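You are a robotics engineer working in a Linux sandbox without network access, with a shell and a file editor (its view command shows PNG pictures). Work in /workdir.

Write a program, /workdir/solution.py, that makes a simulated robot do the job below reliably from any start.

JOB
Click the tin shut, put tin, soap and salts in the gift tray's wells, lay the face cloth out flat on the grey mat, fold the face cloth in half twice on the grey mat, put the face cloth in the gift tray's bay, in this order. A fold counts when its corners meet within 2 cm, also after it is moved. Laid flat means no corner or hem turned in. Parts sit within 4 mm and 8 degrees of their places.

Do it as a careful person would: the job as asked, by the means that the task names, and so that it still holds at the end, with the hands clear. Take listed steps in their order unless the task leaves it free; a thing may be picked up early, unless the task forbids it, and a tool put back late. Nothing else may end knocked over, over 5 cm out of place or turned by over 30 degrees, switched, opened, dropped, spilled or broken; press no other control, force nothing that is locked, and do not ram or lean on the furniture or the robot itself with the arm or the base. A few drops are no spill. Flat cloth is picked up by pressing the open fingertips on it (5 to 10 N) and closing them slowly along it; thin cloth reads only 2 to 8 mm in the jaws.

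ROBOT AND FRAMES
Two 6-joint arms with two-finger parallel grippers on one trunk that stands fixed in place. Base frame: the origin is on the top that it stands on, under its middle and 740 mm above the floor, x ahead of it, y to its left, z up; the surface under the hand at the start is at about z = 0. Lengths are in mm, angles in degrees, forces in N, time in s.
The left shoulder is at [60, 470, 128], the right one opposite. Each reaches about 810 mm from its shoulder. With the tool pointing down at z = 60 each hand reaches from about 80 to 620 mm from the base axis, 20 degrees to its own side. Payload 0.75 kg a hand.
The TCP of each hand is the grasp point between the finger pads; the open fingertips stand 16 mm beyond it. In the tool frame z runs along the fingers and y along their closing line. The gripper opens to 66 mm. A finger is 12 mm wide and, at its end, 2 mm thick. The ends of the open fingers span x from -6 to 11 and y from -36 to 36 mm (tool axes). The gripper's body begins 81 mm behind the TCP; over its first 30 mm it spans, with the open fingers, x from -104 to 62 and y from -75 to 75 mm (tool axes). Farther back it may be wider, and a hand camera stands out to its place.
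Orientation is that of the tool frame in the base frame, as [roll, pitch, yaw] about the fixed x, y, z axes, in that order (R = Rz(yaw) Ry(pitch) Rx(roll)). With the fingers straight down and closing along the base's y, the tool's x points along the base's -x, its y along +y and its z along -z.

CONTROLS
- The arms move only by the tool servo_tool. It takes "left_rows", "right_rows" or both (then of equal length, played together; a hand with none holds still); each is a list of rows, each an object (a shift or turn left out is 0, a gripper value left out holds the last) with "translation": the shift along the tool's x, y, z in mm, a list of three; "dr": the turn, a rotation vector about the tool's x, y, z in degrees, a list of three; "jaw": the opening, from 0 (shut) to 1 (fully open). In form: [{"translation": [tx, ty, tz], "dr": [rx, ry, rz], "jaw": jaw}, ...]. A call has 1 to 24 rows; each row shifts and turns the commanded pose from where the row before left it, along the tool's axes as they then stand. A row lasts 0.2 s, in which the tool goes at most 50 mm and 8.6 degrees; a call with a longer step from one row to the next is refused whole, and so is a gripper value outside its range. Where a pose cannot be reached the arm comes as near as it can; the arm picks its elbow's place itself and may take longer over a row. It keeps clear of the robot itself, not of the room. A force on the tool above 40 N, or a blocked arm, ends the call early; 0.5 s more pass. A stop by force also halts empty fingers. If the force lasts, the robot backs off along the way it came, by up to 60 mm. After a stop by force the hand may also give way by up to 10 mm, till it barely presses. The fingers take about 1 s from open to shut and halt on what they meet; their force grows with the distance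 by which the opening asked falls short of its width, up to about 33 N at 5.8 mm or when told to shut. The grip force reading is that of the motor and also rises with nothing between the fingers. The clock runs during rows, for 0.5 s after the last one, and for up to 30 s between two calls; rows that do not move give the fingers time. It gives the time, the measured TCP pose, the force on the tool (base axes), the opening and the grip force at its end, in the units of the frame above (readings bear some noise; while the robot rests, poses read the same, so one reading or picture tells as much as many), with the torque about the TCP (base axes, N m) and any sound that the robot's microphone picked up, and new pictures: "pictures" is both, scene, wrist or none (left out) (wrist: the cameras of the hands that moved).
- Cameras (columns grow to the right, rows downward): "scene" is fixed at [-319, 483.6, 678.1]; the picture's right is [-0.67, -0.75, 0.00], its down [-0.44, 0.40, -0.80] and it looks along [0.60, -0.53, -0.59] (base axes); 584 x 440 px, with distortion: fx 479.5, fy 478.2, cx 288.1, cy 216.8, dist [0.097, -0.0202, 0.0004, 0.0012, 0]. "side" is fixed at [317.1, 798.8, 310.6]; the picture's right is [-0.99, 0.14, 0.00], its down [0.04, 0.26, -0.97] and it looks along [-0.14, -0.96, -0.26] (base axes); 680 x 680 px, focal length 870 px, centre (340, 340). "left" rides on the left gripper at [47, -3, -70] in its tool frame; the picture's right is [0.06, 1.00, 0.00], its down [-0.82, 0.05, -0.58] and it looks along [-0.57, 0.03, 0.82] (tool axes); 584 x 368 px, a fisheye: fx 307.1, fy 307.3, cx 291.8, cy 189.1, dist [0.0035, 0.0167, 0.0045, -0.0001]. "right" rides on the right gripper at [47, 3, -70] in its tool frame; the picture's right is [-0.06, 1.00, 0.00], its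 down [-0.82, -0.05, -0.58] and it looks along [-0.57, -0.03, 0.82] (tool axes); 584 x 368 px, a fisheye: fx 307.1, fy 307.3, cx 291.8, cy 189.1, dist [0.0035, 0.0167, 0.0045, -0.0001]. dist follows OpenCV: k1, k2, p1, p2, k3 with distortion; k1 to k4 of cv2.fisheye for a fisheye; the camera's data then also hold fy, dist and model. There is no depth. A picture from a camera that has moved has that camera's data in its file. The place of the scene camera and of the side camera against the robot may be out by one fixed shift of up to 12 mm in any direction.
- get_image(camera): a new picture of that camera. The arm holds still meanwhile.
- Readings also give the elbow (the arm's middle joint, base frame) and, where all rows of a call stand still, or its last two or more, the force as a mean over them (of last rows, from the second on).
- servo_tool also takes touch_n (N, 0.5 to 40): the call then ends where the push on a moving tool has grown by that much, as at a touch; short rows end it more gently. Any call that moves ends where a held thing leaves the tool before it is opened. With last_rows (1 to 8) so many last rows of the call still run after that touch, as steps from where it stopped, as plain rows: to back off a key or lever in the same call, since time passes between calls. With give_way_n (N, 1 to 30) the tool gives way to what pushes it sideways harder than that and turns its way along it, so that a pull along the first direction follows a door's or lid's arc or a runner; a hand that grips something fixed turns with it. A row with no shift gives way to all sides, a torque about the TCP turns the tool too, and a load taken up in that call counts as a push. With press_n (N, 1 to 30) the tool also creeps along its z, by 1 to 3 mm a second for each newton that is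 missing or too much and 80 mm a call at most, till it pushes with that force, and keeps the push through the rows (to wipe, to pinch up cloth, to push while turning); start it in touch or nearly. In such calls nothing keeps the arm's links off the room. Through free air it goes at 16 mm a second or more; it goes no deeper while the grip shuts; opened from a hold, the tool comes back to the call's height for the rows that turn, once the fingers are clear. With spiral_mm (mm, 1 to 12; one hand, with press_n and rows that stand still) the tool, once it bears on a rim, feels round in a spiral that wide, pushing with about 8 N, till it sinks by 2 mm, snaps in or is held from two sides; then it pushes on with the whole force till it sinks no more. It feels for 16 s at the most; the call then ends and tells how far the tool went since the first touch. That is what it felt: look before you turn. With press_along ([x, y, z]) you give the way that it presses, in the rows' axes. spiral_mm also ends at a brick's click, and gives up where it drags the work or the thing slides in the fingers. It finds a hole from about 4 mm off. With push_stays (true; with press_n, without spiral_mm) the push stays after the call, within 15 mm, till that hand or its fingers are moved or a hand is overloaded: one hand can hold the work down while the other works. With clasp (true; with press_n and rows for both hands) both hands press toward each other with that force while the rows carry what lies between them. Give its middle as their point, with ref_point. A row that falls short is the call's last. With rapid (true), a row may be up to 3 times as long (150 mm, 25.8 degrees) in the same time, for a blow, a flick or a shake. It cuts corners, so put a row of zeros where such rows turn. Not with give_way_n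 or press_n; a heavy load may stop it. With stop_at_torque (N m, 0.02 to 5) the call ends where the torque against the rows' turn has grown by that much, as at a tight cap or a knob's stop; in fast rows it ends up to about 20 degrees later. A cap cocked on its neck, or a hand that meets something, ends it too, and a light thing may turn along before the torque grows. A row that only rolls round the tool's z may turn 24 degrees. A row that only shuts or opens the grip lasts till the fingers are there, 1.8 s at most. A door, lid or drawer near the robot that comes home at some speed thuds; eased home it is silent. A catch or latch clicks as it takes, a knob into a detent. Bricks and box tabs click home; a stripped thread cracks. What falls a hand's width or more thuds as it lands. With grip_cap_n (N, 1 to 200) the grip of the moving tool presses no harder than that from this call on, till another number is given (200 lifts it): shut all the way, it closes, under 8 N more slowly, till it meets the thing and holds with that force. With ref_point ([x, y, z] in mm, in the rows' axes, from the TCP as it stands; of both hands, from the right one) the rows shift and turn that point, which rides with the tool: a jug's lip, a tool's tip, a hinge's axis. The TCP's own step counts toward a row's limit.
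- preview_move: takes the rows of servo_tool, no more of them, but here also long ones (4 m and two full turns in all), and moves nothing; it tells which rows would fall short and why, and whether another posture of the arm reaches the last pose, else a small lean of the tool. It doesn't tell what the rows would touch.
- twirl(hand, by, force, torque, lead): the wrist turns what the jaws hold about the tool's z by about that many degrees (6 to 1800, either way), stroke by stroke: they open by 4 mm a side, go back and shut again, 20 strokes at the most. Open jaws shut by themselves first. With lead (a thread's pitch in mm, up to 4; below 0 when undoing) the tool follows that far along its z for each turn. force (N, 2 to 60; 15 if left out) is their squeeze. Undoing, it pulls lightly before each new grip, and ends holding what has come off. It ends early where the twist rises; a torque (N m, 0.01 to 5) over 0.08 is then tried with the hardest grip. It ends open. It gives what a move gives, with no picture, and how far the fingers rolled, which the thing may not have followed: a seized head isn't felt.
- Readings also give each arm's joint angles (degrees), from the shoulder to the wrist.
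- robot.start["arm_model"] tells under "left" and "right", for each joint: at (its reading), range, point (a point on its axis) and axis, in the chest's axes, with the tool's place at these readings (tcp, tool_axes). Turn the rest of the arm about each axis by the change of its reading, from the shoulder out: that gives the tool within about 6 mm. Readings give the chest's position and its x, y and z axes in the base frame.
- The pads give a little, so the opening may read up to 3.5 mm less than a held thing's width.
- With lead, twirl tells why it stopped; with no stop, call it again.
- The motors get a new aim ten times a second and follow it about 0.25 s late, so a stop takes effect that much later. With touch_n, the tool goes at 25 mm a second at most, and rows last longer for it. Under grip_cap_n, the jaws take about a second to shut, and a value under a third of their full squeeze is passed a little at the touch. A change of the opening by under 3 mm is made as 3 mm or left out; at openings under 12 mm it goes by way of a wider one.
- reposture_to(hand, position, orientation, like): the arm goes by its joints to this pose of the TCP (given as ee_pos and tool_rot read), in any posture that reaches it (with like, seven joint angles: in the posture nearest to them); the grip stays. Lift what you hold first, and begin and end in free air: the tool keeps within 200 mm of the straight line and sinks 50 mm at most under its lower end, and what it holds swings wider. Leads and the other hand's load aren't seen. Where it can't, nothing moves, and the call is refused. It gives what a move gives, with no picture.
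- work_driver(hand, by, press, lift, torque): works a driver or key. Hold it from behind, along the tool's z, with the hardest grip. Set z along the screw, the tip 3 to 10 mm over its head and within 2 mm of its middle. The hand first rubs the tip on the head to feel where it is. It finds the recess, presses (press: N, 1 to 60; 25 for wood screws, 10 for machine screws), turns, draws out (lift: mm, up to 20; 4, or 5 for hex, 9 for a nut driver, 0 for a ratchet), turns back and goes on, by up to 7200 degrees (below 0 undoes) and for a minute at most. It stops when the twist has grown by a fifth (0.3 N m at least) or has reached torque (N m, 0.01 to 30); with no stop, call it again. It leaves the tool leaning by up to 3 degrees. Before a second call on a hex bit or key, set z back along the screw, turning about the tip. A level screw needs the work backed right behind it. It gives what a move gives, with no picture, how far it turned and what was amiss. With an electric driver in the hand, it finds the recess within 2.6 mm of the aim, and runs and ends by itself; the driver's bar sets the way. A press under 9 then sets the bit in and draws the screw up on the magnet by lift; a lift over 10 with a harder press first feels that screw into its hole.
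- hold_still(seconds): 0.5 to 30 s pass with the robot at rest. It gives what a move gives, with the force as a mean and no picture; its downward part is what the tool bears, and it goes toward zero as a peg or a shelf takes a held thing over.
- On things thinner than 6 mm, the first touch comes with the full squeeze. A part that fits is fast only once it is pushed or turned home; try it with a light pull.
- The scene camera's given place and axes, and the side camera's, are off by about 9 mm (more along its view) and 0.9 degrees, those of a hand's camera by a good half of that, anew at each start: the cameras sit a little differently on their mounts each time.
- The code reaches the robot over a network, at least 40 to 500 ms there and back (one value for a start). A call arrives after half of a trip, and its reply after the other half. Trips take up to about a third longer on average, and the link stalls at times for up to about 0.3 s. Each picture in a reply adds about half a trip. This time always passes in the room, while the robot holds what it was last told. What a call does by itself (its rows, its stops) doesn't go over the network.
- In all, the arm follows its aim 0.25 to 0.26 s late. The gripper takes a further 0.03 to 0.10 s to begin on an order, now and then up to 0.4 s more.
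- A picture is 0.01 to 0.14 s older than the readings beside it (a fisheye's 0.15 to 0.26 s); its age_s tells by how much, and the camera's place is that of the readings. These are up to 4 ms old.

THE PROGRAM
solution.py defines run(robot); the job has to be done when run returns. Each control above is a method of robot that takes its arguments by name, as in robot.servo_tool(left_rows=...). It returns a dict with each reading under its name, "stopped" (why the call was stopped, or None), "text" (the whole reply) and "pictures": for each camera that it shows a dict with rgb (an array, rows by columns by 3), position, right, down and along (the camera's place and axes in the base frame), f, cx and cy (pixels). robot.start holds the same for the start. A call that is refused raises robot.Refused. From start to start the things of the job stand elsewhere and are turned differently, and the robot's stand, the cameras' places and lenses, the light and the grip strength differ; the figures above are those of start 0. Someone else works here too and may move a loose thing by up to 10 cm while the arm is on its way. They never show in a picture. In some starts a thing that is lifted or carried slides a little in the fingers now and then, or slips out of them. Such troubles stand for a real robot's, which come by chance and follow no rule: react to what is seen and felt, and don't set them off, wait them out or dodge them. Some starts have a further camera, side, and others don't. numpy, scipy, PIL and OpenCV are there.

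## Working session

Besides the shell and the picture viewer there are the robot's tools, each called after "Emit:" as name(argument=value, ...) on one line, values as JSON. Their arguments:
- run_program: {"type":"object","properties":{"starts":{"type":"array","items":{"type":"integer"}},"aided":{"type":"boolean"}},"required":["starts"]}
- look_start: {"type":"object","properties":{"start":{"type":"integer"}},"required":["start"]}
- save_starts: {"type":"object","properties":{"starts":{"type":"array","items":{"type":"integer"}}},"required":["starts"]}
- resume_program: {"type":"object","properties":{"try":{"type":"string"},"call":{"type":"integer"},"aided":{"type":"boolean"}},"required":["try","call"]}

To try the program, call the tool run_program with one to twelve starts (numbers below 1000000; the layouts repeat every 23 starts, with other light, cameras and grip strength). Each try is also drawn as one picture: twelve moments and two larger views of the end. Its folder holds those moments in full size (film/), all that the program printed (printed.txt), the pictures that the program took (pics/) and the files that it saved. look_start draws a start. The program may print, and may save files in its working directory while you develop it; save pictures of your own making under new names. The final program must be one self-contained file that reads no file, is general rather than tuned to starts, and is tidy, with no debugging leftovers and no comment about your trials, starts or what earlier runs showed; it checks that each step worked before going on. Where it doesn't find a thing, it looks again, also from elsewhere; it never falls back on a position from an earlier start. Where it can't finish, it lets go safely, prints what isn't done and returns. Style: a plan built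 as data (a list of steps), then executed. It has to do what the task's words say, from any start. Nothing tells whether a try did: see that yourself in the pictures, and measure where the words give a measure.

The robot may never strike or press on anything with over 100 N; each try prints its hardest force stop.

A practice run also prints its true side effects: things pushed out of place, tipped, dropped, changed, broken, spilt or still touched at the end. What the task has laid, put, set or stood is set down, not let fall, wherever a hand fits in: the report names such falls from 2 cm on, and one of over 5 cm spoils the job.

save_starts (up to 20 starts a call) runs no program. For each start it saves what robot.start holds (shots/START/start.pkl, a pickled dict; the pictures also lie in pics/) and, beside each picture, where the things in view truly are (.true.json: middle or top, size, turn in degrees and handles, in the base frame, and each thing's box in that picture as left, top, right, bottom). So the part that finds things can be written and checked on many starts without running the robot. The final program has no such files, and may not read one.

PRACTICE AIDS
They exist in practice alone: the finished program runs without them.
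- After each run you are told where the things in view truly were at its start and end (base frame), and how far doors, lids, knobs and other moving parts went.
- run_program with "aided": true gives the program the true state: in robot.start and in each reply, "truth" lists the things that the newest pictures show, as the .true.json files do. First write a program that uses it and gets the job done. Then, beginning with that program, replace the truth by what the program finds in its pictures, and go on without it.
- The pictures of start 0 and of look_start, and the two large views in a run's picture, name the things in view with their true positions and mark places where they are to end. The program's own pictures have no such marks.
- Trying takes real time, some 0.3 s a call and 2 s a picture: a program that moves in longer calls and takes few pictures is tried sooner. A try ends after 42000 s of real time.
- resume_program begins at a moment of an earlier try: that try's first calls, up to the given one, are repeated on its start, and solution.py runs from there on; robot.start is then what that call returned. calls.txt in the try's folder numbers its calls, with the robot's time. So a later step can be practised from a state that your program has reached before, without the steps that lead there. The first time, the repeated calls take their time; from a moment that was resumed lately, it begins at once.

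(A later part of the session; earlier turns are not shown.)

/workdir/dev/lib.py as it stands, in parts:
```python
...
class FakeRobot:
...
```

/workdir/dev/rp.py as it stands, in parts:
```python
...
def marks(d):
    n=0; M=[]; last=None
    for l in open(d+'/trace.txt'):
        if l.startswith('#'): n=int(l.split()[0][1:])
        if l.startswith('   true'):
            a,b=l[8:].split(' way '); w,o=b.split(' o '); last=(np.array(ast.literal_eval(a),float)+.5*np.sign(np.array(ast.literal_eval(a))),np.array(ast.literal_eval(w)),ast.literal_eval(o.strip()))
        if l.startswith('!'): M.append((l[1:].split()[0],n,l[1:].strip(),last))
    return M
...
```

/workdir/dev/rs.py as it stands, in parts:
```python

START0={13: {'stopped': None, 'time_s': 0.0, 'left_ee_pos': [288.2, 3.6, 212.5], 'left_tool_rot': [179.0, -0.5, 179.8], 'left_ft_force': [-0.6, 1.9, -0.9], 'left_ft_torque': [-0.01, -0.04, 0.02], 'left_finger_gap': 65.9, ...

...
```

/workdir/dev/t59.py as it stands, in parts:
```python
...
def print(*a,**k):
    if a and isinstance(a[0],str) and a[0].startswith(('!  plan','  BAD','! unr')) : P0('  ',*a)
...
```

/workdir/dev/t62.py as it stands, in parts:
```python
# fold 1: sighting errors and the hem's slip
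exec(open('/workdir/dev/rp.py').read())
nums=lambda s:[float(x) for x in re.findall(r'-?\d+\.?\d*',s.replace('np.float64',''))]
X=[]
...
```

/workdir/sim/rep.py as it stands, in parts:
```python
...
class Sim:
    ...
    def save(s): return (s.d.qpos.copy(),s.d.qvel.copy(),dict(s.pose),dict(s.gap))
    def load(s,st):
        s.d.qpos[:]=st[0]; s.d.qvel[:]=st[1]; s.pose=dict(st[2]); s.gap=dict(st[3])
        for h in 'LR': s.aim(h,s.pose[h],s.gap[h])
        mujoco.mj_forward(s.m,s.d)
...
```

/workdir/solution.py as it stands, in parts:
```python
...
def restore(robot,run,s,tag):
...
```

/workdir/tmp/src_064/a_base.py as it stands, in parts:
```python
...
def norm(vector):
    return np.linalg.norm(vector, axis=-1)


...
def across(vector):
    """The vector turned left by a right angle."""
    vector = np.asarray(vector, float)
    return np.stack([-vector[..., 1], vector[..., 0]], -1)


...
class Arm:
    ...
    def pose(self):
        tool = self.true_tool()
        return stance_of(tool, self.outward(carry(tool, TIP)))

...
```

```bash
cd /workdir; T=free python3 dev/t48.py 65 66; python3 dev/t60.py 65 66; cat dev/tell.py dev/w.py dev/snap.py; cat dev/e26.py
```

```text
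start variant         | fold1 R(s,x) L(s,x) | max c0-c1 | c2-c3 | mov-lie  z0 || bay max ...
161                 |  9   7   4 -11 || 14: -14   2 |  3   9 | -4   4 z22 || 19: -10   1 | 11  -2 |  6  -8 z38
163                 |                trouble the salts did not go into the well
164                 |  9   7   4 -11 || 14: -14   2 |  5   9 | -4   4 z24 || 13: -13   1 |  9   4 | -1  -0 z31
165                 | 12   6   8 -20 || 18:  -9  -2 |  7  15 | -7  -2 z23 || 18:  -9  -1 |  9  14 | -3  -6 z30
166                 | 11   9   8  -8 || 33: -23   6 |  7   7 | -7  22 z23 || 28: -19   7 | 11  -7 | -3  15 z32
167                 | 18  15  11 -15 || 20:  -1  16 | 13  12 | -9   6 z23 || 22:  -1  22 | 15  10 | -9   4 z31
169                 |  6   4   2  -5 || 26: -23  11 |  3   4 | -5  14 z30 || 22: -20   9 |  4 -13 | -2   1 z31
171                 | 11   8   4 -13 || 16: -16   2 |  6  11 | -4   2 z29 || 15: -14   0 | 12  -8 |  0  -6 z42
174                 | 16  12   8 -17 || 20:  -6  11 | 10  14 |  0   8 z24 || 16:  -4  16 | 12   1 |  2  -0 z31
175                 |  8   8   8  -9 || 17: -11   3 |  9   6 |  3  10 z23 || 14: -12  -1 |  8   5 |  2   3 z29
178                 | 11   8   4 -14 || 14: -12   2 |  6  12 | -2   2 z22 || 21:  -9   2 | 16   4 |  6 -10 z26
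180                 | 12  10   7 -10 || 16: -10   7 |  8  10 | -2   8 z23 || 13: -10   4 | 12   2 |  2   2 z31
163                 |  7   7   4  -4 || 36: -22  11 |  4   3 | -8  25 z30 || 33: -18  10 | 12   3 | -2  24 z33 could not put the face cloth in the bay: the folded face cloth is not where it was
185                 |  8   7   4  -7 || 23: -11   3 |  5   6 |  9  14 z21 || 21: -10   1 |  7  -5 | 10  11 z28
189                 |  6   6   2  -8 || 18: -12   2 |  4   7 |  6  10 z21 || 22: -13   0 |  9  -8 | 11   2 z30
190                 | 13  13   9 -15 || 26:  -8   0 | 10  13 |  2  18 z27 || 13:  -5   9 | 11  -1 |  5   7 z30
191                 |  9   4   6 -15 || 34: -25  -2 |  6  14 |-10  22 z20 || 22: -16  -6 | 18  12 | -2   6 z39
192                 |  9   5   5 -11 || 23: -11  -8 |  7   9 |  3  12 z19 || 26: -10  -2 | 17   0 | 12   4 z34
194                 | 10   6   6 -10 || 13:  -9   2 |  7   9 |  1   6 z21 || 16:  -9   1 | 10  12 |  2   6 z29
195                 |  7   0   1 -13 || 18: -16  -3 |  2  13 | -4   9 z22 || 17: -13  -1 |  7  14 | -1   8 z29
197                 | 10   7   2 -14 || 19: -15   2 |  4  12 |  0  10 z22 || 24: -11  10 | 11  -1 | 11  14 z25
199                 |                could not put the salts in their well: the salts did not go into the well
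200                 |  5  -1   1  -9 || 20: -19   1 |  3   8 | -3  12 z23 || 17: -17   1 |  5 -11 | -3  -3 z35
202                 |  8  10   7 -10 || 17:  -8   8 |  8   8 |  6   8 z21 || 18:  -6   4 | 11   4 | 10   4 z28
  run start   dep   ins  d1al  d1ac   gap     z  c0al  c0ac   c0z  c1al  c1ac   c1z  draw  lean etilt split   dac     p     t    z0
   66   163    10    51     7    -7    10     5     6    17    12   -16    17    32    10    40    16   -29     4    -8    25    30
   65   166    14    34    11    -9    11     4    15    11    12    -5     9    28    50    35    16   -34    -3    -7    22    24
   65   171    16    37    10    -9     8     5     1    15    14   -14     7    24    44    45    16   -26    -7    -3     3    30
   65   167    12    26    17   -16     8     6     5     8    10    -6     6    34    50    40     0   -19     0    -9     6    24
   65   169    16    49     6    -4     9     5     0    25    14    -8    14    34    44    45    12   -29     7    -5    13    30
   66   194    21    45    10    -7     8     5    -5    23    20   -12    12    22    49    45    16   -19    -4     1     6    22
   66   202    21    49     7   -11     8     4    -8    23    18   -15    13    18    10    40    16   -15    -2     6     8    22
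   66   192    20    56     9    -5     8     4   -16    25     8   -20    18    10    36    45    12   -20   -13     3    11    20
   66   200    17    58     5     1     9     4     4    17    20     0     6    32    10    40    16   -24     2    -3    13    24
   66   185    20    41     8    -7     7     5    -7    20    18    -9     9    22    50    45    16   -19    -4     9    13    22
   65   174    17    36    15   -13     7     5    -2     8     8    -4     5    34    27    45     4   -21    -2    -0     8    24
   66   189    15    46     6    -6     7     4   -14    18     4   -14    14    10    50    35    12   -18    -4     6    10    22
   66   190    14    36    13   -13     9     6    -7    10    12    -6     6    34    50    45    12   -21   -13     2    17    28
   66   197    15    52     9    -7     8     6    -9    15    24    -5     9    38    17    45     4   -24    -6     1    10    22
   66   191    20    49     9    -4     9     4    -6    22    28     0    15    50    12    45    12   -34    -5   -10    22    20
   65   180    17    42    11   -11    10     4   -14    15    10    -6     5    36    10    40    12   -22    -4    -2     8    24
   65   161    16    46     9    -7     8     6    -5    11    10     4     5    38    34    45     4   -23    -5    -3     4    22
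   65   178    12    42    11    -8     9     5    -8    11    10     2     5    38    16    45     8   -23    -7    -2     2    22
   65   175    14    40     8    -9     9     5   -12    15     8    -1     8    36    28    45    20   -19    -6     2    10    24
   65   164    15    47     9    -7     8     5    -9    14     6     2     4    38    10    45    12   -23    -5    -4     4    24
   66   195    13    58     7    -0     7     4    -6    19    26     6     9    38    19    45     4   -23    -3    -4     9    22
   65   165    10    37    12    -5    10     5    -7    13    12     6     6    38    10    45    12   -21    -7    -7    -1    24
 65.5 180.4  15.7  44.5   9.4  -7.5   8.5   4.8  -4.6  16.2  13.8  -5.4   9.2  31.0  28.9  43.0  11.5 -23.0  -3.9  -1.7  10.2  23.8
  0.5  13.2   3.2   8.0   2.9   3.8   1.1   0.7   7.3   5.1   6.3   7.3   4.2   9.5  16.5   3.3   5.2   4.8   4.5   5.0   6.6   3.0

def corners_now(rig,cam='side'):
    r=rig.robot
    o=r.get_image(camera=cam if cam in r.start['pictures'] else 'scene'); t=truth(o,'face cloth')
    if t is None: t=truth(r.get_image(camera='scene'),'face cloth')
    return t
def tell(F,way=None):
    t=corners_now(F.world.rig)
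    if t is None: return 'unseen'
    C=np.array(t['own_corners']); print('   cloth',C.astype(int).tolist(),t['lies_open'],t['top_z'])
    D=norm(C[:,None,:2]-C[None,:,:2]); o=t['lies_open']
    if D.max()<120:
        a=np.array([0,1.]) if way is None else way; Q=(C[:,:2]-C[:,:2].mean(0))@np.array([a,-across(a)]).T
        return '<4:%.0f al%s ac%s z%s top%.0f>'%(D.max(),Q[:,0].round().astype(int),Q[:,1].round().astype(int),C[:,2].astype(int),t['top_z'])
    if max(D[1,2],D[0,3])<60: return '<2: %s %s>'%((C[2]-C[1]).astype(int),(C[3]-C[0]).astype(int))
    return '<%.2f %s>'%(o,norm(C-np.roll(C,-1,0)).round().astype(int))

def trueC(F):
    t=corners_now(F.world.rig); return np.array(t['own_corners'],float) if t else np.zeros((4,3))
def uv(F,way,o=None):
    C=trueC(F); Q=(C[:,:2]-(C[:,:2].mean(0) if o is None else o))@np.array([way,-across(way)]).T
    print('   true',C.astype(int).tolist(),'way',np.round(way,4).tolist(),'o',None if o is None else np.round(o,1).tolist())
    return ' '.join('%d,%d,%d'%(round(a),round(b),round(z)) for (a,b),z in zip(Q,C[:,2]))
def variant():
    import fcntl
    with open('/workdir/tmp/count.txt','a+') as f:
        fcntl.flock(f,fcntl.LOCK_EX); f.seek(0); n=len(f.read()); f.write('x')
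    return n

def snap(F,tag):
    import pickle
    W,P=F.world,F.packer; names={TRAY:'TRAY',MAT:'MAT',LID:'LID',TIN:'TIN',SHUT_TIN:'SHUT_TIN',SOAP:'SOAP',SALTS:'SALTS'}
    pickle.dump(dict(n=W.rig.robot.n,arms=[a.__dict__ for a in W.arms],W={names[k]:v for k,v in W.places.items()},P={names[k]:v for k,v in P.places.items()},
        seated=[names[k] for k in P.seated],F={k:v for k,v in F.__dict__.items() if v is None or isinstance(v,(np.ndarray,float,int))},
        view=None if F.view is None else {k:v for k,v in F.view.__dict__.items() if k!='camera'}),open('snap_%s.pkl'%tag,'wb'))
    print('   snap',tag,W.rig.robot.n)
def restore(robot,run,s,tag):
    import pickle
    d=pickle.load(open('/workdir/runs/%03d_start%d/snap_%s.pkl'%(run,s,tag),'rb')); rig=Rig.__new__(Rig); rig.robot,rig.reply,rig.snaps=robot,robot.start,0
    rig.left,rig.right=Arm.__new__(Arm),Arm.__new__(Arm)
    for a,x in zip((rig.left,rig.right),d['arms']): a.__dict__=x; a.update(robot.start)
    W=World(rig); g=globals(); W.places={g[k]:v for k,v in d['W'].items()}; P=Packer(W); P.places={g[k]:v for k,v in d['P'].items()}; P.seated={g[k] for k in d['seated']}
    F=Folder(W,P); F.__dict__.update(d['F'])
    if d['view']: F.view=ClothView.__new__(ClothView); F.view.__dict__=d['view']
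    return F

def op(F,name,kind='d',inset=31,depth=52,swing=13,force=6,gap=66,hang=0,low=0,pin=0,endz=13):
    hands,arm,W=F.hands,F.left,F.world; rig=hands.rig
    sq=Sheet(F.view.outline); C=trueC(F); K=np.roll(sq.corners,2-int(norm(sq.corners-C[:,:2].mean(0)).argmin()),0)
    way=unit(K[2]-K[3]+K[1]-K[0]); i,j,k={'d':(2,3,1),'b':(2,1,3),'f':(1,0,2)}[kind]; nl=K[i]; legs=unit(K[[j,k]]-nl)
    along=legs[0]; inward=across(along)*np.sign(across(along)@legs[1]); g=nl+along*inset+inward*(depth-gap/2); grip=None
    for tilt,flip in product(sorted(range(-28,29,4),key=abs),(0,180)):
        p=swung(stance(g,0,arm.facing(g,bearing(along)+flip),along*tilt),inward*swing)
        if grip is None and hands.fits(arm,p) and hands.fits(arm,shifted(p,up=60)): grip=p
    if grip is None: raise Trouble('no grip')
    W.park(F.right); W.travel(arm,shifted(grip,up=60),jaw=gap,rest=2,pictures='wrist')
    seen=hands.close_view(arm,2.5*LAYER).corner_near(nl,legs*70); mid=sq.middle-grip[:2]-inward*15
    print('!  op',name,grip.round(),None if seen is None else (seen-nl).round(1),tell(F,way))
    if seen is not None: grip=shifted(grip,seen-nl)
    d=inward if inset>50 else unit(legs.sum(0)); k=(100 if inset>50 else 146)/165
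    if pin:
        for up in (23,14): rig.go(arm,shifted(grip,up=up),speed=70,rest=0)
        rig.play({arm:[None]*7+[shifted(grip,inward*pin*s,14) for s in (.2,.4,.6,.8,1,1)]},press_n=force,press_along=unit(-tool_frame(grip)[2,:3]).tolist(),jaw=gap*np.r_[np.ones(7),.8,.6,.4,.2,0,0])
        if not hands.holds([arm]): raise Trouble('not caught')
    else: hands.pinch({arm:grip},14,force,gap)
    rig.robot.get_image(camera='left'); print('!  took',arm.gap,(arm.pose()-grip)[:3].round(),tell(F,way))
    goal=np.array([228 if kind!='f' else 215,min(-105,F.tray_edge()-95)]); end=shifted(grip,goal-mid-grip[:2],endz)
    if low:
        here=np.r_[arm.pose()[:2],grip[2:]]; back=shifted(here,-d*25)
        path=[hands.reach(arm,p) for p in (shifted(here,up=25),shifted(here,up=low),shifted(back,up=low),shifted(back,up=endz))]; hands.carry({arm:path},70)
    else:
        up=[hands.reach(arm,shifted(grip,d*r*k,z*k)) for r,z in ((3,45),(25,110),(70,180),(90,240))]
        path=[hands.reach(arm,swung(shifted(end,d*r*k,z*k),-inward*hang*s)) for r,z,s in ((150,230,1),(150,165,1),(135,130,1),(90,85,0.7),(45,40,0.35),(16,10,0.2),(0,0,0.15))]
        hands.carry({arm:up+path},90)
    print('!  laid',arm.gap,tell(F,way))
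    rig.stay([arm],5,jaw=gap); hands.rise([arm]); rig.robot.get_image(camera='left'); r=tell(F,way); print('!  free',r)
    F.find(np.array(corners_now(rig)['centre'][:2],float),3*LAYER,0.65)
    return r.startswith('<4') and int(r[3:].split()[0])<45
OPS=[('base',{}),('low',dict(low=40)),('swing22',dict(swing=22)),('force12',dict(force=12)),('pin',dict(pin=26)),('force3',dict(force=3)),('far',dict(kind='f',inset=60,depth=52,hang=0)),('inset42',dict(inset=42)),('inset21',dict(inset=21))]
def run(robot):
    W=World(Rig(robot)); steps=plan(W); n=variant(); F=steps[6].action.__self__; print('! V',n)
    try:
        for k in (0,5,6,7,8):
            if k>6: snap(F,str(k))
            steps[k].action()
        snap(F,'9')
        for m in range(5):
            name,v=OPS[(n+m*2)%len(OPS)]
            if not op(F,name,**v): break
    except Trouble as e: print('! trouble',e)
    clear_hands(W)
ECHO=0
```

```bash
cd /workdir; cat dev/rp.py; cat dev/lib.py | head -60; grep -E "^!" runs/066_start185/trace.txt | tail -32 | cut -c1-220; cat src/e_cloth_view.py
```

```text
exec(open('/workdir/dev/lib.py').read()); exec(open('/workdir/dev/snap.py').read())
import ast,re
def marks(d):
    n=0; M=[]; last=None
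    for l in open(d+'/trace.txt'):
        if l.startswith('#'): n=int(l.split()[0][1:])
        if l.startswith('   true'):
            a,b=l[8:].split(' way '); w,o=b.split(' o '); last=(np.array(ast.literal_eval(a),float)+.5*np.sign(np.array(ast.literal_eval(a))),np.array(ast.literal_eval(w)),ast.literal_eval(o.strip()))
        if l.startswith('!'): M.append((l[1:].split()[0],n,l[1:].strip(),last))
    return M
def state(run,s,L,n,cam,tag='8'):
    i=next(i for i in range(n,-1,-1) if cam in (L[i]['out'].get('pictures') or {}) and 'left_ee_pos' in L[i]['out'])
    return restore(FakeRobot(L[i]['out']),run,s,tag)
def dots(im,c,P,col,r=3):
    for p in c.pixels(np.array(P,float)): cv2.circle(im,tuple(np.round(p).astype(int).tolist()),r,col,1)
import os
if os.path.exists('/workdir/tmp/m1.png'): os.remove('/workdir/tmp/m1.png')
import sys,glob,pickle,json; sys.path.insert(0,'/workdir/dev')
for _f in sorted(glob.glob('/workdir/src/[a-y]_*.py')): exec(compile(open(_f).read(),_f,'exec'))
from montage import montage
np.set_printoptions(suppress=True,linewidth=200,precision=2)
def rundir(n): return glob.glob('/workdir/runs/%03d_*'%n)[0] if isinstance(n,int) else n
def load(n):
    L=[]
    with open(rundir(n)+'/log.pkl','rb') as f:
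        while True:
            try: L.append(pickle.load(f))
            except EOFError: break
    return L[0] if isinstance(L[0],list) else L
def truth(reply,name): return next((t for t in reply.get('truth',[]) if t['name']==name),None)
def bgr(a): return np.ascontiguousarray(a[...,::-1])
class FakeRobot:
    def __init__(s,start): s.start=start
def read_cal(path):
    return eval([l for l in open(path+'/trace.txt') if l.startswith('CAL')][-1][4:])
def cam_of(L,k,side,cal):
    arm=Arm(side,L[0]['out']); o,m=cal[side[0].upper()]; arm.offsets=np.array(o); arm.mount=np.array(m); arm.update(L[k]['out'])
    c=Camera(L[k]['out']['pictures'][side]); c.place=arm.true_tool()@arm.mount; return c
def draw_view(v,im=None):
    c=v.camera; im=bgr(c.rgb).copy() if im is None else im
    for p,o in zip(c.pixels(raised(v.outline,3)),v.open): 
        x,y=np.round(p).astype(int)
        if 0<=y<im.shape[0] and 0<=x<im.shape[1]: im[y,x]=(0,255,0) if o else (0,0,255)
    for k in v.corners():
        a,b=np.round(c.pixels(raised([k.point,k.inside(30)],3))).astype(int); cv2.line(im,tuple(a),tuple(b),(255,0,0),1); cv2.putText(im,'%.1f'%k.flaw,tuple(a),0,.45,(255,255,255),1)
    return im
!  sheet 1.01 [283. 281. 283. 277.] 4.3 True <1.00 [274 276 276 275]>
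!  place [-17.  -5.] 1 3
!  plan 35 [(4, 45, 4), (8, 45, 8)] -13,-280,3 -287,-270,4 -283,6,3 -7,-5,6
!  corner [-4.  -3.7]
!  corner [1.8 4.1]
!  took [4.2, 8.4] [array([-5., -6.,  2.]), array([-2.,  4.,  3.])] -36,-281,3 -279,-265,6 -271,-3,11 -28,-4,6
!  taut [array([392.1, -16.1,   8.2]), array([ 391.8, -236.3,   12.2])] -12,-273,3 -256,-264,16 -255,3,17 -13,4,6
!  corner [1.3 6.5]
!  corner [-1.8 11.1]
!  apex ['39.0', '39.6'] -12,-279,3 -165,-274,106 -163,-2,104 -12,-2,6
!  down [array([ 1., -0.,  3.]), array([ 2.,  1., -0.])] -12,-279,3 -68,-266,37 -70,-2,41 -12,-2,6
!  open -12,-279,3 -23,-267,41 -31,-9,50 -12,-2,6
!  done -12,-279,3 -5,-271,12 -19,2,14 -12,-2,7 <0.52 [ 14 273  11 277]>
!  strip [287. 140. 287. 141.] 4.2
!  plan 50 [(0, 45, 16)] -287,13,3 -280,6,12 -6,14,14 -10,8,7
!  corner [-1.9  5.3]
!  took [7.3] [array([1., 4., 5.])] -294,33,17 -288,15,22 -27,11,14 -32,4,7
!  taut [array([ 202.6, -297.3,   17.9])] -272,32,35 -266,15,39 -11,1,14 -16,-5,7
!  corner [ -6.4 -10.9]
!  apex ['55.1'] -162,41,128 -152,22,129 -2,8,14 -7,1,7
!  down [array([-0., -0.,  1.])] -66,37,59 -58,17,55 -2,8,14 -7,1,7
!  open -9,23,48 0,19,45 -2,8,14 -7,1,7
!  done 0,19,21 11,15,16 -2,7,11 -7,1,6 <4:23 al[-1 10 -2 -7] ac[  8   5  -4 -10] z[21 16 11  6] top40>
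!  wiped 0,19,21 11,15,16 -2,7,11 -7,1,6 <4:23 al[-1 10 -2 -7] ac[  8   5  -4 -10] z[21 16 11  6] top40>
!  square [138. 148. 153. 137.] 9.4
!  stack [165. -82.   0. -91.  13.  -2.] [-6.5 -2.2] -12,27,21 -1,23,16 -14,15,11 -19,9,6
!  took 9.5 [ 6. -3. 11.] <4:20 al[  0  10   0 -10] ac[ 6  0 -6  0] z[35 33 32 19] top40>
!  hang 8.4 <4:23 al[  2  10   0 -12] ac[ 4  2 -6  0] z[207 201 204 196] top225> [344.  82. 223. -89.  13.  -1.] [254. 180.  19. -89.   8.  -4.]
!  laid 8.4 <4:21 al[  0  10   0 -10] ac[ 5  1 -5 -2] z[47 44 46 33] top54>
!  free <4:21 al[ 0 10 -2 -9] ac[ 6  5 -8 -3] z[28 20 18 11] top38>
!  bay <4:21 al[ 0 10 -2 -9] ac[ 6  5 -8 -3] z[28 20 18 11] top38> [-13.  -0.]
!  square [142. 141. 146. 136.] 7.9


# ---------------------------------------------------------------- the cloth in pictures

CLOTH_SIDE, CLOTH_HEIGHT, LAYER = 280.0, 3.0, 6.0


def fit_line(points):
    """A point on the best line, its direction (first point to last) and the points' scatter."""
    middle = points.mean(0)
    _, spread, axes = np.linalg.svd(points - middle, full_matrices=False)
    return middle, axes[0] * np.sign(axes[0] @ (points[-1] - points[0])), spread[1] / math.sqrt(len(points))


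def meeting(point_a, way_a, point_b, way_b):
    return point_a + way_a * ((point_b - point_a) @ across(way_b)) / (way_a @ across(way_b) + 1e-9)


class Corner:
    """A corner of the cloth's outline; `flaw` is small for a true corner that lies flat."""

    def __init__(self, point, inward, angle, flaw):
        self.point, self.inward, self.angle, self.flaw = point, inward, angle, flaw

    def inside(self, depth):
        return self.point + depth * heading(self.inward)


def outside_polygon(points, polygon):
    """How far each point lies outside a polygon; below 0 inside it."""
    polygon = np.asarray(polygon, np.float32)
    return np.array([-cv2.pointPolygonTest(polygon, (float(x), float(y)), True) for x, y in points])


class Sheet:
    """The four-sided figure that fits an outline. Its corners: far right, far left, near left, near right."""

    def __init__(self, outline):
        corners = cv2.boxPoints(cv2.minAreaRect(outline.astype(np.float32))).astype(float)
        corners = np.array(sorted(corners, key=lambda corner: (bearing(corner - corners.mean(0)) + 90) % 360))
        for reach in (16, 6, 4):
            lines = [self.edge(outline, a, b, reach) for a, b in zip(corners, np.roll(corners, -1, 0))]
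            corners = np.array([meeting(*lines[k - 1], *lines[k]) for k in range(4)])
        self.corners, self.middle = corners, corners.mean(0)
        self.sides = norm(np.roll(corners, -1, 0) - corners)
        self.ahead = unit(corners[0] + corners[1] - corners[2] - corners[3])
        self.size = np.array([self.sides[1::2].mean(), self.sides[::2].mean()])
        self.misfit = max(np.abs(outside_polygon(outline, corners)).max(), outside_polygon(corners, outline).max() - 2)

    @staticmethod
    def edge(outline, start, end, reach):
        way = unit(end - start)
        share = (outline - start) @ way / norm(end - start)
        near = (np.abs((outline - start) @ across(way)) < reach) & (np.abs(share - 0.5) < 0.44)
        return fit_line(outline[near][np.argsort(share[near])])[:2] if near.sum() > 12 else (start, way)

    def corner(self, index):
        return Corner(self.corners[index], bearing(self.middle - self.corners[index]), 90.0, 0.0)


class ClothView:
    """The cloth's outline on the table, anticlockwise in steps of 2 mm, from one picture."""

    STEP = 2.0

    def __init__(self, camera, z=CLOTH_HEIGHT, surely=False):
        self.camera, self.clear = camera, clear_mask(camera.rgb, 3, surely)
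        self.outline, self.open = np.zeros((0, 2)), np.zeros(0, bool)
        pink, glare = cloth_mask(camera.rgb), camera.rgb.min(2) > 232
        labels, _ = ndimage.label(pink | glare)
        patches = []
        for label in np.flatnonzero(np.bincount(labels[pink], minlength=1) > 300):
            pixels = np.argwhere(pink & (labels == label))[:, ::-1]
            middle = camera.on_plane(pixels.mean(0), z)
            if -120 < middle[0] < 620 and abs(middle[1]) < 750:
                patches.append((labels == label) & hull_mask(pixels, pink.shape))
        self.mask = ndimage.binary_fill_holes(max(patches, key=np.sum)) if patches else None
        if patches:
            self.trace(z)

    def trace(self, z):
        fine = cv2.resize(cv2.GaussianBlur(self.mask.astype(np.float32), (0, 0), 0.6), None, fx=3, fy=3)
        contours, _ = cv2.findContours((fine > 0.5).astype(np.uint8), cv2.RETR_EXTERNAL, cv2.CHAIN_APPROX_NONE)
        pixels = ndimage.gaussian_filter1d((max(contours, key=len)[:, 0] - 1) / 3, 2, axis=0, mode="wrap")
        points = self.camera.on_plane(pixels, z)[:, :2]
        free = sample(self.clear.astype(np.uint8), pixels, 0) > 0
        if cv2.contourArea(points.astype(np.float32), True) < 0:
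            points, free = points[::-1], free[::-1]
        along = np.r_[0, np.cumsum(np.minimum(norm(np.diff(points, axis=0)), 10))]
        marks = np.arange(0, along[-1], self.STEP)
        self.outline = np.stack([np.interp(marks, along, values) for values in points.T], -1)
        self.open = np.interp(marks, along, free) > 0.99

    @property
    def whole(self):
        return len(self.open) > 0 and self.open.mean() > 0.99

    @property
    def area(self):
        return cv2.contourArea(self.outline.astype(np.float32)) if len(self.outline) else 0.0

    @property
    def middle(self):
        moments = cv2.moments(self.outline.astype(np.float32))
        return np.array([moments["m10"], moments["m01"]]) / moments["m00"]

    def front(self, way, depth):
        """The point `depth` inside the outline, straight that way from its middle."""
        ray = self.middle + np.outer(np.arange(0, 260, 2.0), way)
        return ray[max(np.flatnonzero(outside_polygon(ray, self.outline) < -depth), default=0)]

    def corner_near(self, corner, legs, reach=45.0):
        """The corner expected near that point, whose two edges run about along `legs`; None if it does not show."""
        if not len(self.outline):
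            return None
        normals = across(unit(np.roll(self.outline, -2, 0) - np.roll(self.outline, 2, 0)))
        ways = unit(legs)
        edges = [self.outline[self.open & (normals @ other > 0.85)] for other in ways[::-1]]
        shifts = np.arange(-reach, reach + 1, 3.0)
        best = (0.0, None)
        for angle in range(-16, 17, 2):
            axes = ways @ turn([0, 0, angle])[:2, :2].T
            votes = []
            for edge, order, length in zip(edges, (1, -1), norm(legs)):
                along, off = ((edge - corner) @ np.linalg.inv(axes[::order])).T
                within = np.abs(along - shifts[:, None] - length / 2) < length / 2
                votes.append(within @ np.exp(-((off[:, None] - shifts) / 3) ** 2))
            score = votes[0] * votes[1].T
            if score.max() > best[0]:
                best = (score.max(), corner + shifts[list(np.unravel_index(score.argmax(), score.shape))] @ axes, axes)
        if best[0] < 40:
            return None
        _, corner, axes = best
        lines = []
        for edge, way, length in zip(edges, axes, norm(legs)):
            along = (edge - corner) @ way
            near = (np.abs((edge - corner) @ across(way)) < 4) & (along > 0) & (along < length)
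            points = edge[near][np.argsort(along[near])]
            lines.append(fit_line(points)[:2] if np.ptp(along[near]) > 35 else (points.mean(0), way))
        return meeting(*lines[0], *lines[1])

    def full_square(self):
        """The corners of the square that the cloth would cover if it lay open."""
        best = (-1.0, None)
        for angle in range(90):
            axes = np.array([heading(angle), heading(angle + 90)])
            local = self.outline @ axes.T
            ends = np.array([np.percentile(local, 2, 0) + CLOTH_SIDE / 2, np.percentile(local, 98, 0) - CLOTH_SIDE / 2])
            for x, y in np.ndindex(2, 2):
                centre = np.array([ends[x, 0], ends[y, 1]])
                score = np.exp(-(outside_box(local, centre, (CLOTH_SIDE, CLOTH_SIDE)) / 4) ** 2).sum()
                if score > best[0]:
                    best = (score, box_corners(centre, (CLOTH_SIDE, CLOTH_SIDE)) @ axes)
        return best[1]

    def corners(self, leg=34):
        """The outline's sharp corners, the best first."""
        count, far, near = len(self.outline), round(leg / self.STEP), 3
        if count < 4 * far:
            return []
        before, after = (unit(np.roll(self.outline, shift, 0) - self.outline) for shift in (7, -7))
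        bend = np.where((across(after) * before).sum(1) > 0, (before * after).sum(1), -1)
        found = []
        for index in np.flatnonzero((bend > -0.62) & (bend == ndimage.maximum_filter1d(bend, 13, mode="wrap"))):
            legs = [(index + way * np.arange(near, far + 1)) % count for way in (-1, 1)]
            if not self.open[(index + np.arange(-10, 11)) % count].all():
                continue
            legs = [leg[np.logical_and.accumulate(self.open[leg])] for leg in legs]
            (point_a, way_a, scatter_a), (point_b, way_b, scatter_b) = (fit_line(self.outline[leg]) for leg in legs)
            point = meeting(point_a, way_a, point_b, way_b)
            angle = math.degrees(math.acos(np.clip(way_a @ way_b, -1, 1)))
            flaw = abs(angle - 90) / 10 + scatter_a + scatter_b + norm(self.outline - point).min() / 2
            found.append(Corner(point, bearing(way_a + way_b), angle, flaw))
        return sorted(found, key=lambda corner: corner.flaw)
```

```bash
cd /workdir; cat > dev/t63.py <<'E'
# fold 2 noise budget
exec(open('/workdir/dev/rp.py').read())
nums=lambda s:[float(x) for x in re.findall(r'-?\d+\.?\d*',s.replace('np.float64',''))]
X=[]
for run in sys.argv[1:]:
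  for d in sorted(glob.glob('/workdir/runs/%03d_*'%int(run)),key=lambda d:int(d.split('start')[1])):
    M=marks(d); I=[k for k,m in enumerate(M) if m[0]=='plan']; s=int(d.split('start')[1])
    if len(I)<2: continue
    S={}; CN=[]
    for m in M[I[1]:]:
        S.setdefault(m[0],m)
        if m[0]=='corner': CN.append(m)
    if 'wiped' not in S or S['plan'][3] is None: continue
    C,w,o=S['plan'][3]; A=np.array([w,-across(w)]).T; T=lambda t:np.c_[S[t][3][0][:,:2]@A,S[t][3][0][:,2]]
    P=T('plan')
    if not(P[0,0]<P[2,0]-100 and P[1,0]<P[3,0]-100): continue
    L=load(d)
    def tip(t):
        n=S[t][1]
        i=next(i for i in range(n,-1,-1) if 'right_ee_pos' in L[i]['out'])
        F=restore(FakeRobot(L[i]['out']),int(run),s,'8'); p=F.right.pose(); return np.r_[p[:2]@A,p[2]],F.right.gap
    K,Tt,Ap,D,W=T('took'),T('taut'),T('apex'),T('down'),T('wiped')
    (tk,g),(tt,_),(ta,_),(td,_)=tip('took'),tip('taut'),tip('apex'),tip('down')
    lie=D[2:].mean(0); mov=W[:2].mean(0); seen=np.array(S['apex'][3][2])@A
    X.append([int(run),s,g,*(tk-P[0])[:2],*(tk-P[1])[:2],*(K[2:].mean(0)-P[2:].mean(0))[:2],(Tt[2:].mean(0)-tt)[0],(lie-Tt[2:].mean(0))[0],*(seen-Ap[2:,:2].mean(0)),*(td-lie),*(mov-td)[:2],*(W[2:].mean(0)-lie)[:2],*(mov-W[2:].mean(0))[:2],*(W[0]-W[1])[:2],
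       *(Ap[0]-ta),*(Ap[1]-ta),*(D[0]-td),*(D[1]-td),norm(Ap[0]-ta),norm(Ap[1]-ta),norm(D[0]-td),norm(D[1]-td)])
X=np.array(X); N='run start gap d0 i0 d1 i1 dragA dragC body lieMv seeA seeC tipA tipC tipZ flap ins lmA lmC p t split dac a0x a0y a0z a1x a1y a1z d0x d0y d0z d1x d1y d1z ra0 ra1 rd0 rd1'.split()
for lo,hi in ((2,24),(24,99)):
    print(' '.join('%5s'%n for n in N[:2]+N[lo:hi]))
    for r in X: print(' '.join('%5.0f'%x for x in np.r_[r[:2],r[lo:hi]]))
    print(' '*12+' '.join('%5.1f'%x for x in X.mean(0)[lo:hi]));print(' '*12+' '.join('%5.1f'%x for x in X.std(0)[lo:hi]))
np.save('/workdir/tmp/f4.npy',X); open('/workdir/tmp/f4.txt','w').write(' '.join(N))
E
time python3 dev/t63.py 65 66
```

```text
  run start   gap    d0    i0    d1    i1 dragA dragC  body lieMv  seeA  seeC  tipA  tipC  tipZ  flap   ins   lmA   lmC     p     t split   dac
   65   161     8    22    49    13    56   -20    -7   232    -2     5     2   -40    55    23    37   -51     0    -0    -3     4   -14     2
   65   164     8    18    48    10    55   -23    -6   235    -3     2     5   -43    59    20    38   -56    -0    -0    -4     4   -14     2
   65   165    10    16    38     4    43   -21    -5   239    -2    -1    -8   -49    44    21    41   -46    -0    -1    -7    -1    -9    -2
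   65   166    11    18    36     7    45   -21    -5   241    -1     2    -2   -46    50    17    38   -28     0     0    -7    22   -23     6
   65   167     8    16    27    -1    43   -23    -9   236    -2     4   -10   -46    40    21    37   -35    -0    -1    -9     6    -1    16
   65   169     9    21    49    15    54   -23    -3   231    -2     3     3   -43    61    21    38   -48     0     0    -5    13   -23    11
   65   171     8    16    38     6    47   -24    -5   239    -2     2    -5   -42    48    22    38   -46     0     0    -3     3   -16     2
   65   174     7    18    37     4    51   -21    -6   239    -3     3    -1   -41    55    21    41   -47     0    -0    -0     8    -7    11
   65   175     9    14    41     5    50   -27    -5   233    -2     5    -0   -39    58    21    41   -49    -0    -1     2    10   -11     3
   65   178     9    15    43     4    51   -21    -6   237    -3     2    -1   -43    52    21    41   -50     0     0    -2     2   -12     1
   65   180    10    14    43     3    53   -28    -5   235    -3     4    -1   -41    55    21    39   -48    -0    -1    -2     8   -11     7
   66   163    10    11    51     4    57   -26    -2   243    -2    -1    -1   -42    66    22    35   -41     0     0    -8    25   -22    11
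   66   185     7    26    42    19    49   -22    -3   229    -2     5    -5   -44    56    22    53   -43    -0    -0     9    13   -11     3
   66   189     7    22    47    16    53   -20    -4   232    -1     3    -2   -44    59    18    50   -51     0    -1     6    10   -12     2
   66   190     9    15    38     3    51   -23    -6   238    -2     2    -9   -45    52    23    47   -35    -0    -0     2    17    -8     0
   66   191     9    21    50    12    54   -21    -2   232    -2     3    -9   -39    56    21    30   -34     0    -0   -10    22   -25    -1
   66   192     8    20    57    12    62   -27    -2   230    -2     3     0   -43    66    21    46   -55    -0    -1     3    11   -11    -8
   66   194     8    26    46    16    52   -22    -3   231    -1     1    -2   -46    58    22    46   -53    -0    -1     1     6    -9     3
   66   195     7    20    60    13    60   -20    -2   235    -2    -4     0   -49    64    21    45   -56    -0    -0    -4     9   -16    -3
   66   197     8    17    53     8    60   -24    -3   235    -3     1     1   -44    65    23    45   -55     0    -0     1    10   -15     1
   66   200     9    19    59    14    58   -20    -0   244    -3     1    -1   -42    60    22    39   -48    -1    -0    -3    13   -19     1
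   66   202     8    23    49    16    60   -24    -3   232    -3     3     2   -42    66    20    48   -58    -0    -0     6     8    -8     9
              8.5  18.7  45.4   9.2  52.9 -22.7  -4.2 235.3  -2.2   2.1  -2.0 -43.3  56.5  21.1  41.6 -46.8   0.0  -0.5  -1.7  10.2 -13.5   3.6
              1.1   3.8   7.9   5.4   5.3   2.4   2.0   4.2   0.7   2.2   4.0   2.5   6.9   1.3   5.3   7.9   0.2   0.4   5.0   6.6   5.9   5.3
  run start   a0x   a0y   a0z   a1x   a1y   a1z   d0x   d0y   d0z   d1x   d1y   d1z   ra0   ra1   rd0   rd1
   65   161   -21   -42     7     7   -48    36   -11   -40    18    25   -52    13    47    61    45    59
   65   164   -24   -36     3     4   -52    33   -21   -30    18    13   -60    11    43    62    41    62
   65   165   -21   -27     8     7   -37    35   -15   -26    21    21   -44    13    35    52    37    50
   65   166    -6   -26     9    -6   -37    25   -11   -24     7     3   -43    12    28    45    27    45
   65   167    -9   -20     5    15   -35    30    -2   -21     9    29   -37    12    22    48    23    49
   65   169   -18   -28    11   -17   -44    28    -9   -33    15     2   -53     6    35    55    38    53
   65   171   -15   -19    15     0   -44    29    -7   -21    15     0   -48    14    29    53    27    50
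   65   174   -16   -32     7    12   -45    30    -7   -35    14    33   -46     7    36    55    38    57
   65   175   -21   -29     3     7   -41    32   -19   -24    18     5   -51    11    36    52    35    53
   65   178   -19   -33     6     9   -43    34   -12   -31    21    20   -49    16    39    56    39    55
   65   180   -26   -29     4     2   -47    35   -23   -29    10    11   -55    12    39    59    38    58
   66   163     4   -36    -3    -0   -52    16    -1   -39    -3    13   -56     4    36    54    40    57
   66   185   -28   -24    21   -19   -42    22   -18   -23    27   -10   -43    23    42    51    39    50
   66   189   -35   -33     9   -23   -47    16   -25   -41    19    13   -54    -4    49    54    52    56
   66   190   -16   -30     5    15   -43    33   -11   -31     4    39   -39     0    34    56    33    55
   66   191   -10   -33    28    26   -30    32     2   -38    19    36   -34    -0    45    51    42    50
   66   192   -35   -38    16   -23   -52    14   -13   -46    24     5   -57    -6    54    59    54    57
   66   194   -28   -22    19   -19   -44    22   -19   -21    23    -0   -52     4    40    53    36    52
   66   195   -21   -45    28     4   -49    40    14   -53    17    41   -44     5    57    63    58    61
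   66   197   -17   -43    18    21   -46    37     0   -51    16    44   -44     1    50    62    53    63
   66   200   -25   -47     4   -19   -53    24   -27   -32    23    -8   -55    19    54    61    48    59
   66   202   -28   -28    18   -21   -52    18   -21   -28    22   -11   -56    20    44    59    41    61
            -19.8 -31.7  11.0  -0.9 -44.6  28.3 -11.6 -32.6  16.2  14.8 -48.8   8.7  40.6  55.5  40.3  55.1
              9.0   7.6   8.1  14.8   5.9   7.3   9.9   9.2   6.9  16.7   6.9   7.6   8.7   4.8   8.5   4.7
real	0m2.138s
user	0m1.077s
sys	0m1.141s
```

```bash
cd /workdir; python3 dev/t63.py 51 64 | head -28; diff tmp/src_064/h_hands.py src/h_hands.py | head -80; grep -n "Hem(self.right, (near_right" -A2 tmp/src_064/i_folder.py; grep -n "SKEW" tmp/src_064/i_folder.py | head -2
```

```text
  run start   gap    d0    i0    d1    i1 dragA dragC  body lieMv  seeA  seeC  tipA  tipC  tipZ  flap   ins   lmA   lmC     p     t split   dac
   51    74    10    18    32     4    45   -23    -7   234    -2     5    -5   -46    45    18    32   -42     0    -0   -14     4    -8     7
   51    75     8    12    41     1    46   -27    -6   232    -2     2    -6   -45    49    23    42   -47     1    -0    -4     2    -1     0
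   51    88     7    15    44    -3    53   -30    -7   236    -2     7    -6   -37    47    20    36   -49    -0    -0    -1    -1     1     4
   51    93     7    21    24    -2    40   -22    -9   239    -2     8   -14   -41    30    19    49   -27    -0    -0     8     4    -3     6
   51    99     8    23    44    13    47   -23    -5   231    -2     6     2   -34    57    23    38   -42     0    -1     3    16   -13    -1
   51   101     7    23    36     4    50   -23    -8   236    -2     8     7   -37    58    21    40   -41    -0    -1     2    18    -2     8
   51   104     8    19    44     9    50   -22    -5   236    -3     3    -3   -40    50    24    31   -55     0    -1    -9    -5    -7     3
   51   106     8    17    40     5    48   -24    -6   237    -3     4    -4   -39    49    22    39   -47     0     0    -0     3   -11     5
   51   107     8    19    30    -1    45   -23    -9   241    -2     6    -5   -38    43    23    47   -33     0    -0     9    10    -5     8
   64   138     9    21    56    18    55   -22    -4   232    -2     1     1   -44    54    23    48   -53     0    -1     4     2   -17    -6
   64   141     8    18    49     9    55   -22    -6   243    -2     3     3   -31    55    21    30   -49     0     0    -2     7   -16     9
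   64   142     8    18    40     5    43   -20    -4   239    -2     1   -15   -42    36    23    38   -46    -0    -0    -3   -10    -7    -2
   64   144     8    16    35     3    42   -21    -7   238    -2     0    -9   -49    39    19    44   -41     0    -0    -4    -2   -13     4
   64   145     7    25    41    19    46   -23    -5   228    -3     5    -6   -41    48    22    42   -47     0     0     1     1   -15     2
   64   147     8    22    51    17    50   -21    -4   230    -1    -1    -4   -47    51    19    47   -49     1    -0    -1     2   -17    -0
   64   148     8    15    42     3    50   -26    -7   234    -2     5    -9   -40    44    20    35   -47    -0    -0    -5    -3    -7     3
   64   149     8    23    53    18    52   -20    -4   231    -2    -1    -2   -51    51    21    47   -56    -0    -0    -5    -4   -15    -5
   64   150     8    19    52    18    51   -21    -3   237    -2    -2     1   -41    55    23    40   -54     0    -0    -1     1   -19    -4
   64   151     8    18    40     7    50   -22    -7   234    -3     1    -2   -46    50    23    35   -54    -0    -0   -11    -4    -5     5
   64   154     8    22    48    15    49   -24    -5   232    -3     1    -4   -50    49    21    49   -49    -0    -0    -1     1   -15    -2
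              7.9  19.2  42.1   8.2  48.3 -23.0  -6.0 234.9  -2.3   3.1  -4.0 -42.0  47.9  21.4  40.5 -46.3   0.2  -0.4  -1.7   2.1  -9.7   2.3
              0.7   3.3   8.0   7.2   4.0   2.3   1.7   3.8   0.6   3.0   5.3   5.2   6.9   1.7   6.0   7.1   0.4   0.3   5.5   6.6   6.0   4.4
  run start   a0x   a0y   a0z   a1x   a1y   a1z   d0x   d0y   d0z   d1x   d1y   d1z   ra0   ra1   rd0   rd1
   51    74   -14   -24     1    14   -37    29   -14   -26     1    27   -37     8    28    49    29    47
   51    75   -20   -26    -1    13   -40    25   -15   -18    22    12   -44    12    33    48    32    47
   51    88   -23   -30    -2    11   -46    24   -22   -31     8    26   -44     5    38    53    39    52
   51    93   -14    -9    -8    23   -33    26   -15   -10    -2    35   -27    11    19    47    19    46
10c10
<     CURL, EDGE, SKIM = {1: 19.5, 2: -3.0}, {1: 3.0, 2: 15.0}, 3.0
---
>     FLAP, EDGE, SKIM = {1: (1.0, 19.5), 2: (0.4, 26.5)}, {1: 3.0, 2: 15.0}, 3.0
36,37c36,37
<         """Where to let go. The flap in the jaws is what the taut cloth lacks of its length, and it uncurls."""
<         flap = self.length - (self.lying - self.taut[:2]) @ self.way + self.CURL[self.layers]
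---
>         """Where to let go. The flap in the jaws grows with what the taut cloth lacks of its length."""
>         flap = np.polyval(self.FLAP[self.layers], self.length - (self.lying - self.taut[:2]) @ self.way)
44,46c44,48
<         """Poses along the way over, on which the fingers come to lean so that the flap falls forward."""
<         end = self.end()
<         return [swung(shifted(self.taut + (end - self.taut) * (1 - math.cos(angle)) / 2, up=self.RISE * math.sin(angle)),
---
>         """Poses along the way over. At the top the fingers keep out of the camera's line to the lying corner;
>         then they come to lean so that the flap falls forward."""
>         end, aside = self.end(), -self.along * (4 + self.end_tilt / 2) * (self.layers > 1)
>         return [swung(self.taut + (end - self.taut) * (1 - math.cos(angle)) / 2
>                       + np.r_[0, 0, self.RISE, 0, aside] * math.sin(angle),
223a226,235
>     def aim(self, hems):
>         """From the top of the arc, see where the lying corners are; a cloth that has swung round lands askew."""
>         seen = [self.sight_corner(hem, hem.lying, (hem.lying_along * 90, -hem.way * 70)) for hem in hems]
>         if all(corner is not None for corner in seen):
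>             swing = (seen[0] - hems[0].lying - seen[-1] + hems[-1].lying) @ hems[0].way
>             for hem in hems:
>                 hem.bias = hem.bias - hems[0].along * 0.36 * np.clip(swing, -14, 14)
>         for hem, corner in zip(hems, seen):
>             hem.lying = hem.lying if corner is None else corner
> 
239a252
>         slid = np.mean([(hem.arm.pose() - hem.grip())[:2] @ hem.along for hem in hems])
241c254
<             hem.inset = (hem.arm.pose()[:2] - hem.corner) @ hem.along
---
>             hem.inset += slid
248,250c261
<         for hem in hems:
<             seen = self.sight_corner(hem, hem.lying, (hem.lying_along * 90, -hem.way * 70))
<             hem.lying = hem.lying if seen is None else seen
---
>         self.aim(hems)
180:        hem = Hem(self.right, (near_right, far_right), (near_left, far_left), self.INSET, 2, length=strip.size[1])
181-        self.hands.turn_over([hem], min(near_left[1] + 70 - self.tray_edge(), near_right[1] + 335, 50))
182-        self.hands.wipe(hem)
8:    SKEW, OVER_RIGHT, OVER_LEFT, FOLDED_X = 10.0, 4.0, -7.0, 150.0
166:                    side * self.SKEW + way * self.OVER_LEFT, twist),
```

```bash
cd /workdir; python3 dev/t63.py 51 64 65 66 >/dev/null; cat > dev/t64.py <<'E'
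import numpy as np,itertools
np.set_printoptions(suppress=True,linewidth=200,precision=2)
X=np.load('/workdir/tmp/f4.npy'); N=open('/workdir/tmp/f4.txt').read().split(); c=lambda n:X[:,N.index(n)]
def fit(y,names,keep=None):
    keep=np.ones(len(X),bool) if keep is None else keep
    A=np.c_[np.ones(len(X)),np.array([c(n)-c(n).mean() for n in names]).T][keep]; y=y[keep]; b=np.linalg.lstsq(A,y,rcond=None)[0]; H=np.diag(A@np.linalg.pinv(A)); r=(y-A@b)/(1-H)
    return r.std(),b
def best(y,pool,k,base=(),keep=None):
    R=sorted(((*fit(y,list(base)+list(s),keep),s) for s in itertools.combinations(pool,k)),key=lambda r:r[0])
    for r in R[:4]: print('  %.2f'%r[0],list(base)+list(r[2]),r[1])
print('p',c('p').std(),fit(c('p'),['tipA']),fit(c('p'),['tipA','body']),fit(c('p'),['tipA','body','gap']))
pool='gap d0 i0 d1 i1 dragA dragC body lieMv tipC tipZ a0x a0y a0z a1x a1y a1z d0x d0y d0z d1x d1y d1z ra0 ra1 rd0 rd1'.split()
for k in (1,2,3): best(c('p'),pool,k,['tipA'])
print('t',c('t').std())
for k in (1,2,3): best(c('t'),pool,k,['tipC'])
print('split',c('split').std())
for k in (1,2,3): best(c('split'),pool,k)
E
python3 dev/t64.py
```

```text
p 5.222544553321007 (np.float64(5.236663595867273), array([-1.74,  0.35])) (np.float64(5.20246775243099), array([-1.74,  0.42, -0.3 ])) (np.float64(4.800520245471097), array([-1.74,  0.23, -0.03, -2.49]))
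  4.67 ['tipA', 'gap'] [-1.74  0.22 -2.54]
  4.77 ['tipA', 'd0'] [-1.74  0.38  0.63]
  4.82 ['tipA', 'a0x'] [-1.74  0.4  -0.29]
  4.93 ['tipA', 'a1x'] [-1.74  0.43 -0.14]
  4.41 ['tipA', 'gap', 'a1x'] [-1.74  0.3  -2.29 -0.12]
  4.46 ['tipA', 'gap', 'd1x'] [-1.74  0.3  -2.58 -0.1 ]
  4.50 ['tipA', 'gap', 'd0x'] [-1.74  0.2  -2.4  -0.15]
  4.59 ['tipA', 'gap', 'd0'] [-1.74  0.28 -1.78  0.38]
  4.40 ['tipA', 'gap', 'd1', 'a1x'] [-1.74  0.26 -2.54 -0.26 -0.21]
  4.44 ['tipA', 'gap', 'a1x', 'd0x'] [-1.74  0.28 -2.27 -0.1  -0.07]
  4.44 ['tipA', 'gap', 'i0', 'a1x'] [-1.74  0.3  -2.29 -0.14 -0.16]
  4.45 ['tipA', 'gap', 'a1x', 'd1z'] [-1.74  0.33 -2.43 -0.1   0.12]
t 7.7490854738049215
  5.43 ['tipC', 'rd0'] [ 6.31  0.95 -0.62]
  5.45 ['tipC', 'a0x'] [6.31 0.64 0.54]
  5.47 ['tipC', 'ra0'] [ 6.31  0.95 -0.61]
  5.56 ['tipC', 'a1y'] [6.31 0.82 0.79]
  4.61 ['tipC', 'a0x', 'a1y'] [6.31 0.83 0.42 0.6 ]
  4.64 ['tipC', 'd1y', 'rd0'] [ 6.31  1.17  0.51 -0.56]
  4.71 ['tipC', 'body', 'a1y'] [6.31 0.96 0.76 0.93]
  4.72 ['tipC', 'a1y', 'rd0'] [ 6.31  1.08  0.6  -0.49]
  4.25 ['tipC', 'body', 'a1y', 'rd0'] [ 6.31  1.12  0.56  0.75 -0.36]
  4.36 ['tipC', 'a0x', 'a1y', 'rd0'] [ 6.31  1.    0.28  0.54 -0.32]
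  4.39 ['tipC', 'gap', 'd1y', 'rd0'] [ 6.31  1.15  1.85  0.56 -0.49]
  4.43 ['tipC', 'body', 'a1y', 'rd1'] [ 6.31  1.09  0.89  0.71 -0.56]
split 6.239123465296662
  4.76 ['dragC'] [-11.69  -2.08]
  5.25 ['d1'] [-11.69  -0.58]
  5.29 ['i0'] [-11.69  -0.45]
  5.80 ['tipC'] [-11.69  -0.35]
  4.19 ['d1', 'a0x'] [-11.69  -0.94  -0.51]
  4.32 ['gap', 'd1'] [-11.69  -3.12  -0.68]
  4.55 ['dragC', 'a0x'] [-11.69  -2.32  -0.23]
  4.60 ['dragA', 'dragC'] [-11.69  -0.66  -1.95]
  3.64 ['d0', 'd1', 'a0x'] [-11.69   0.87  -1.27  -0.47]
  3.70 ['d1', 'dragC', 'a0x'] [-11.69  -0.63  -1.25  -0.46]
  3.74 ['gap', 'd1', 'a0x'] [-11.69  -2.08  -0.91  -0.38]
  3.84 ['i0', 'd1', 'a0x'] [-11.69  -0.29  -0.7   -0.53]
```

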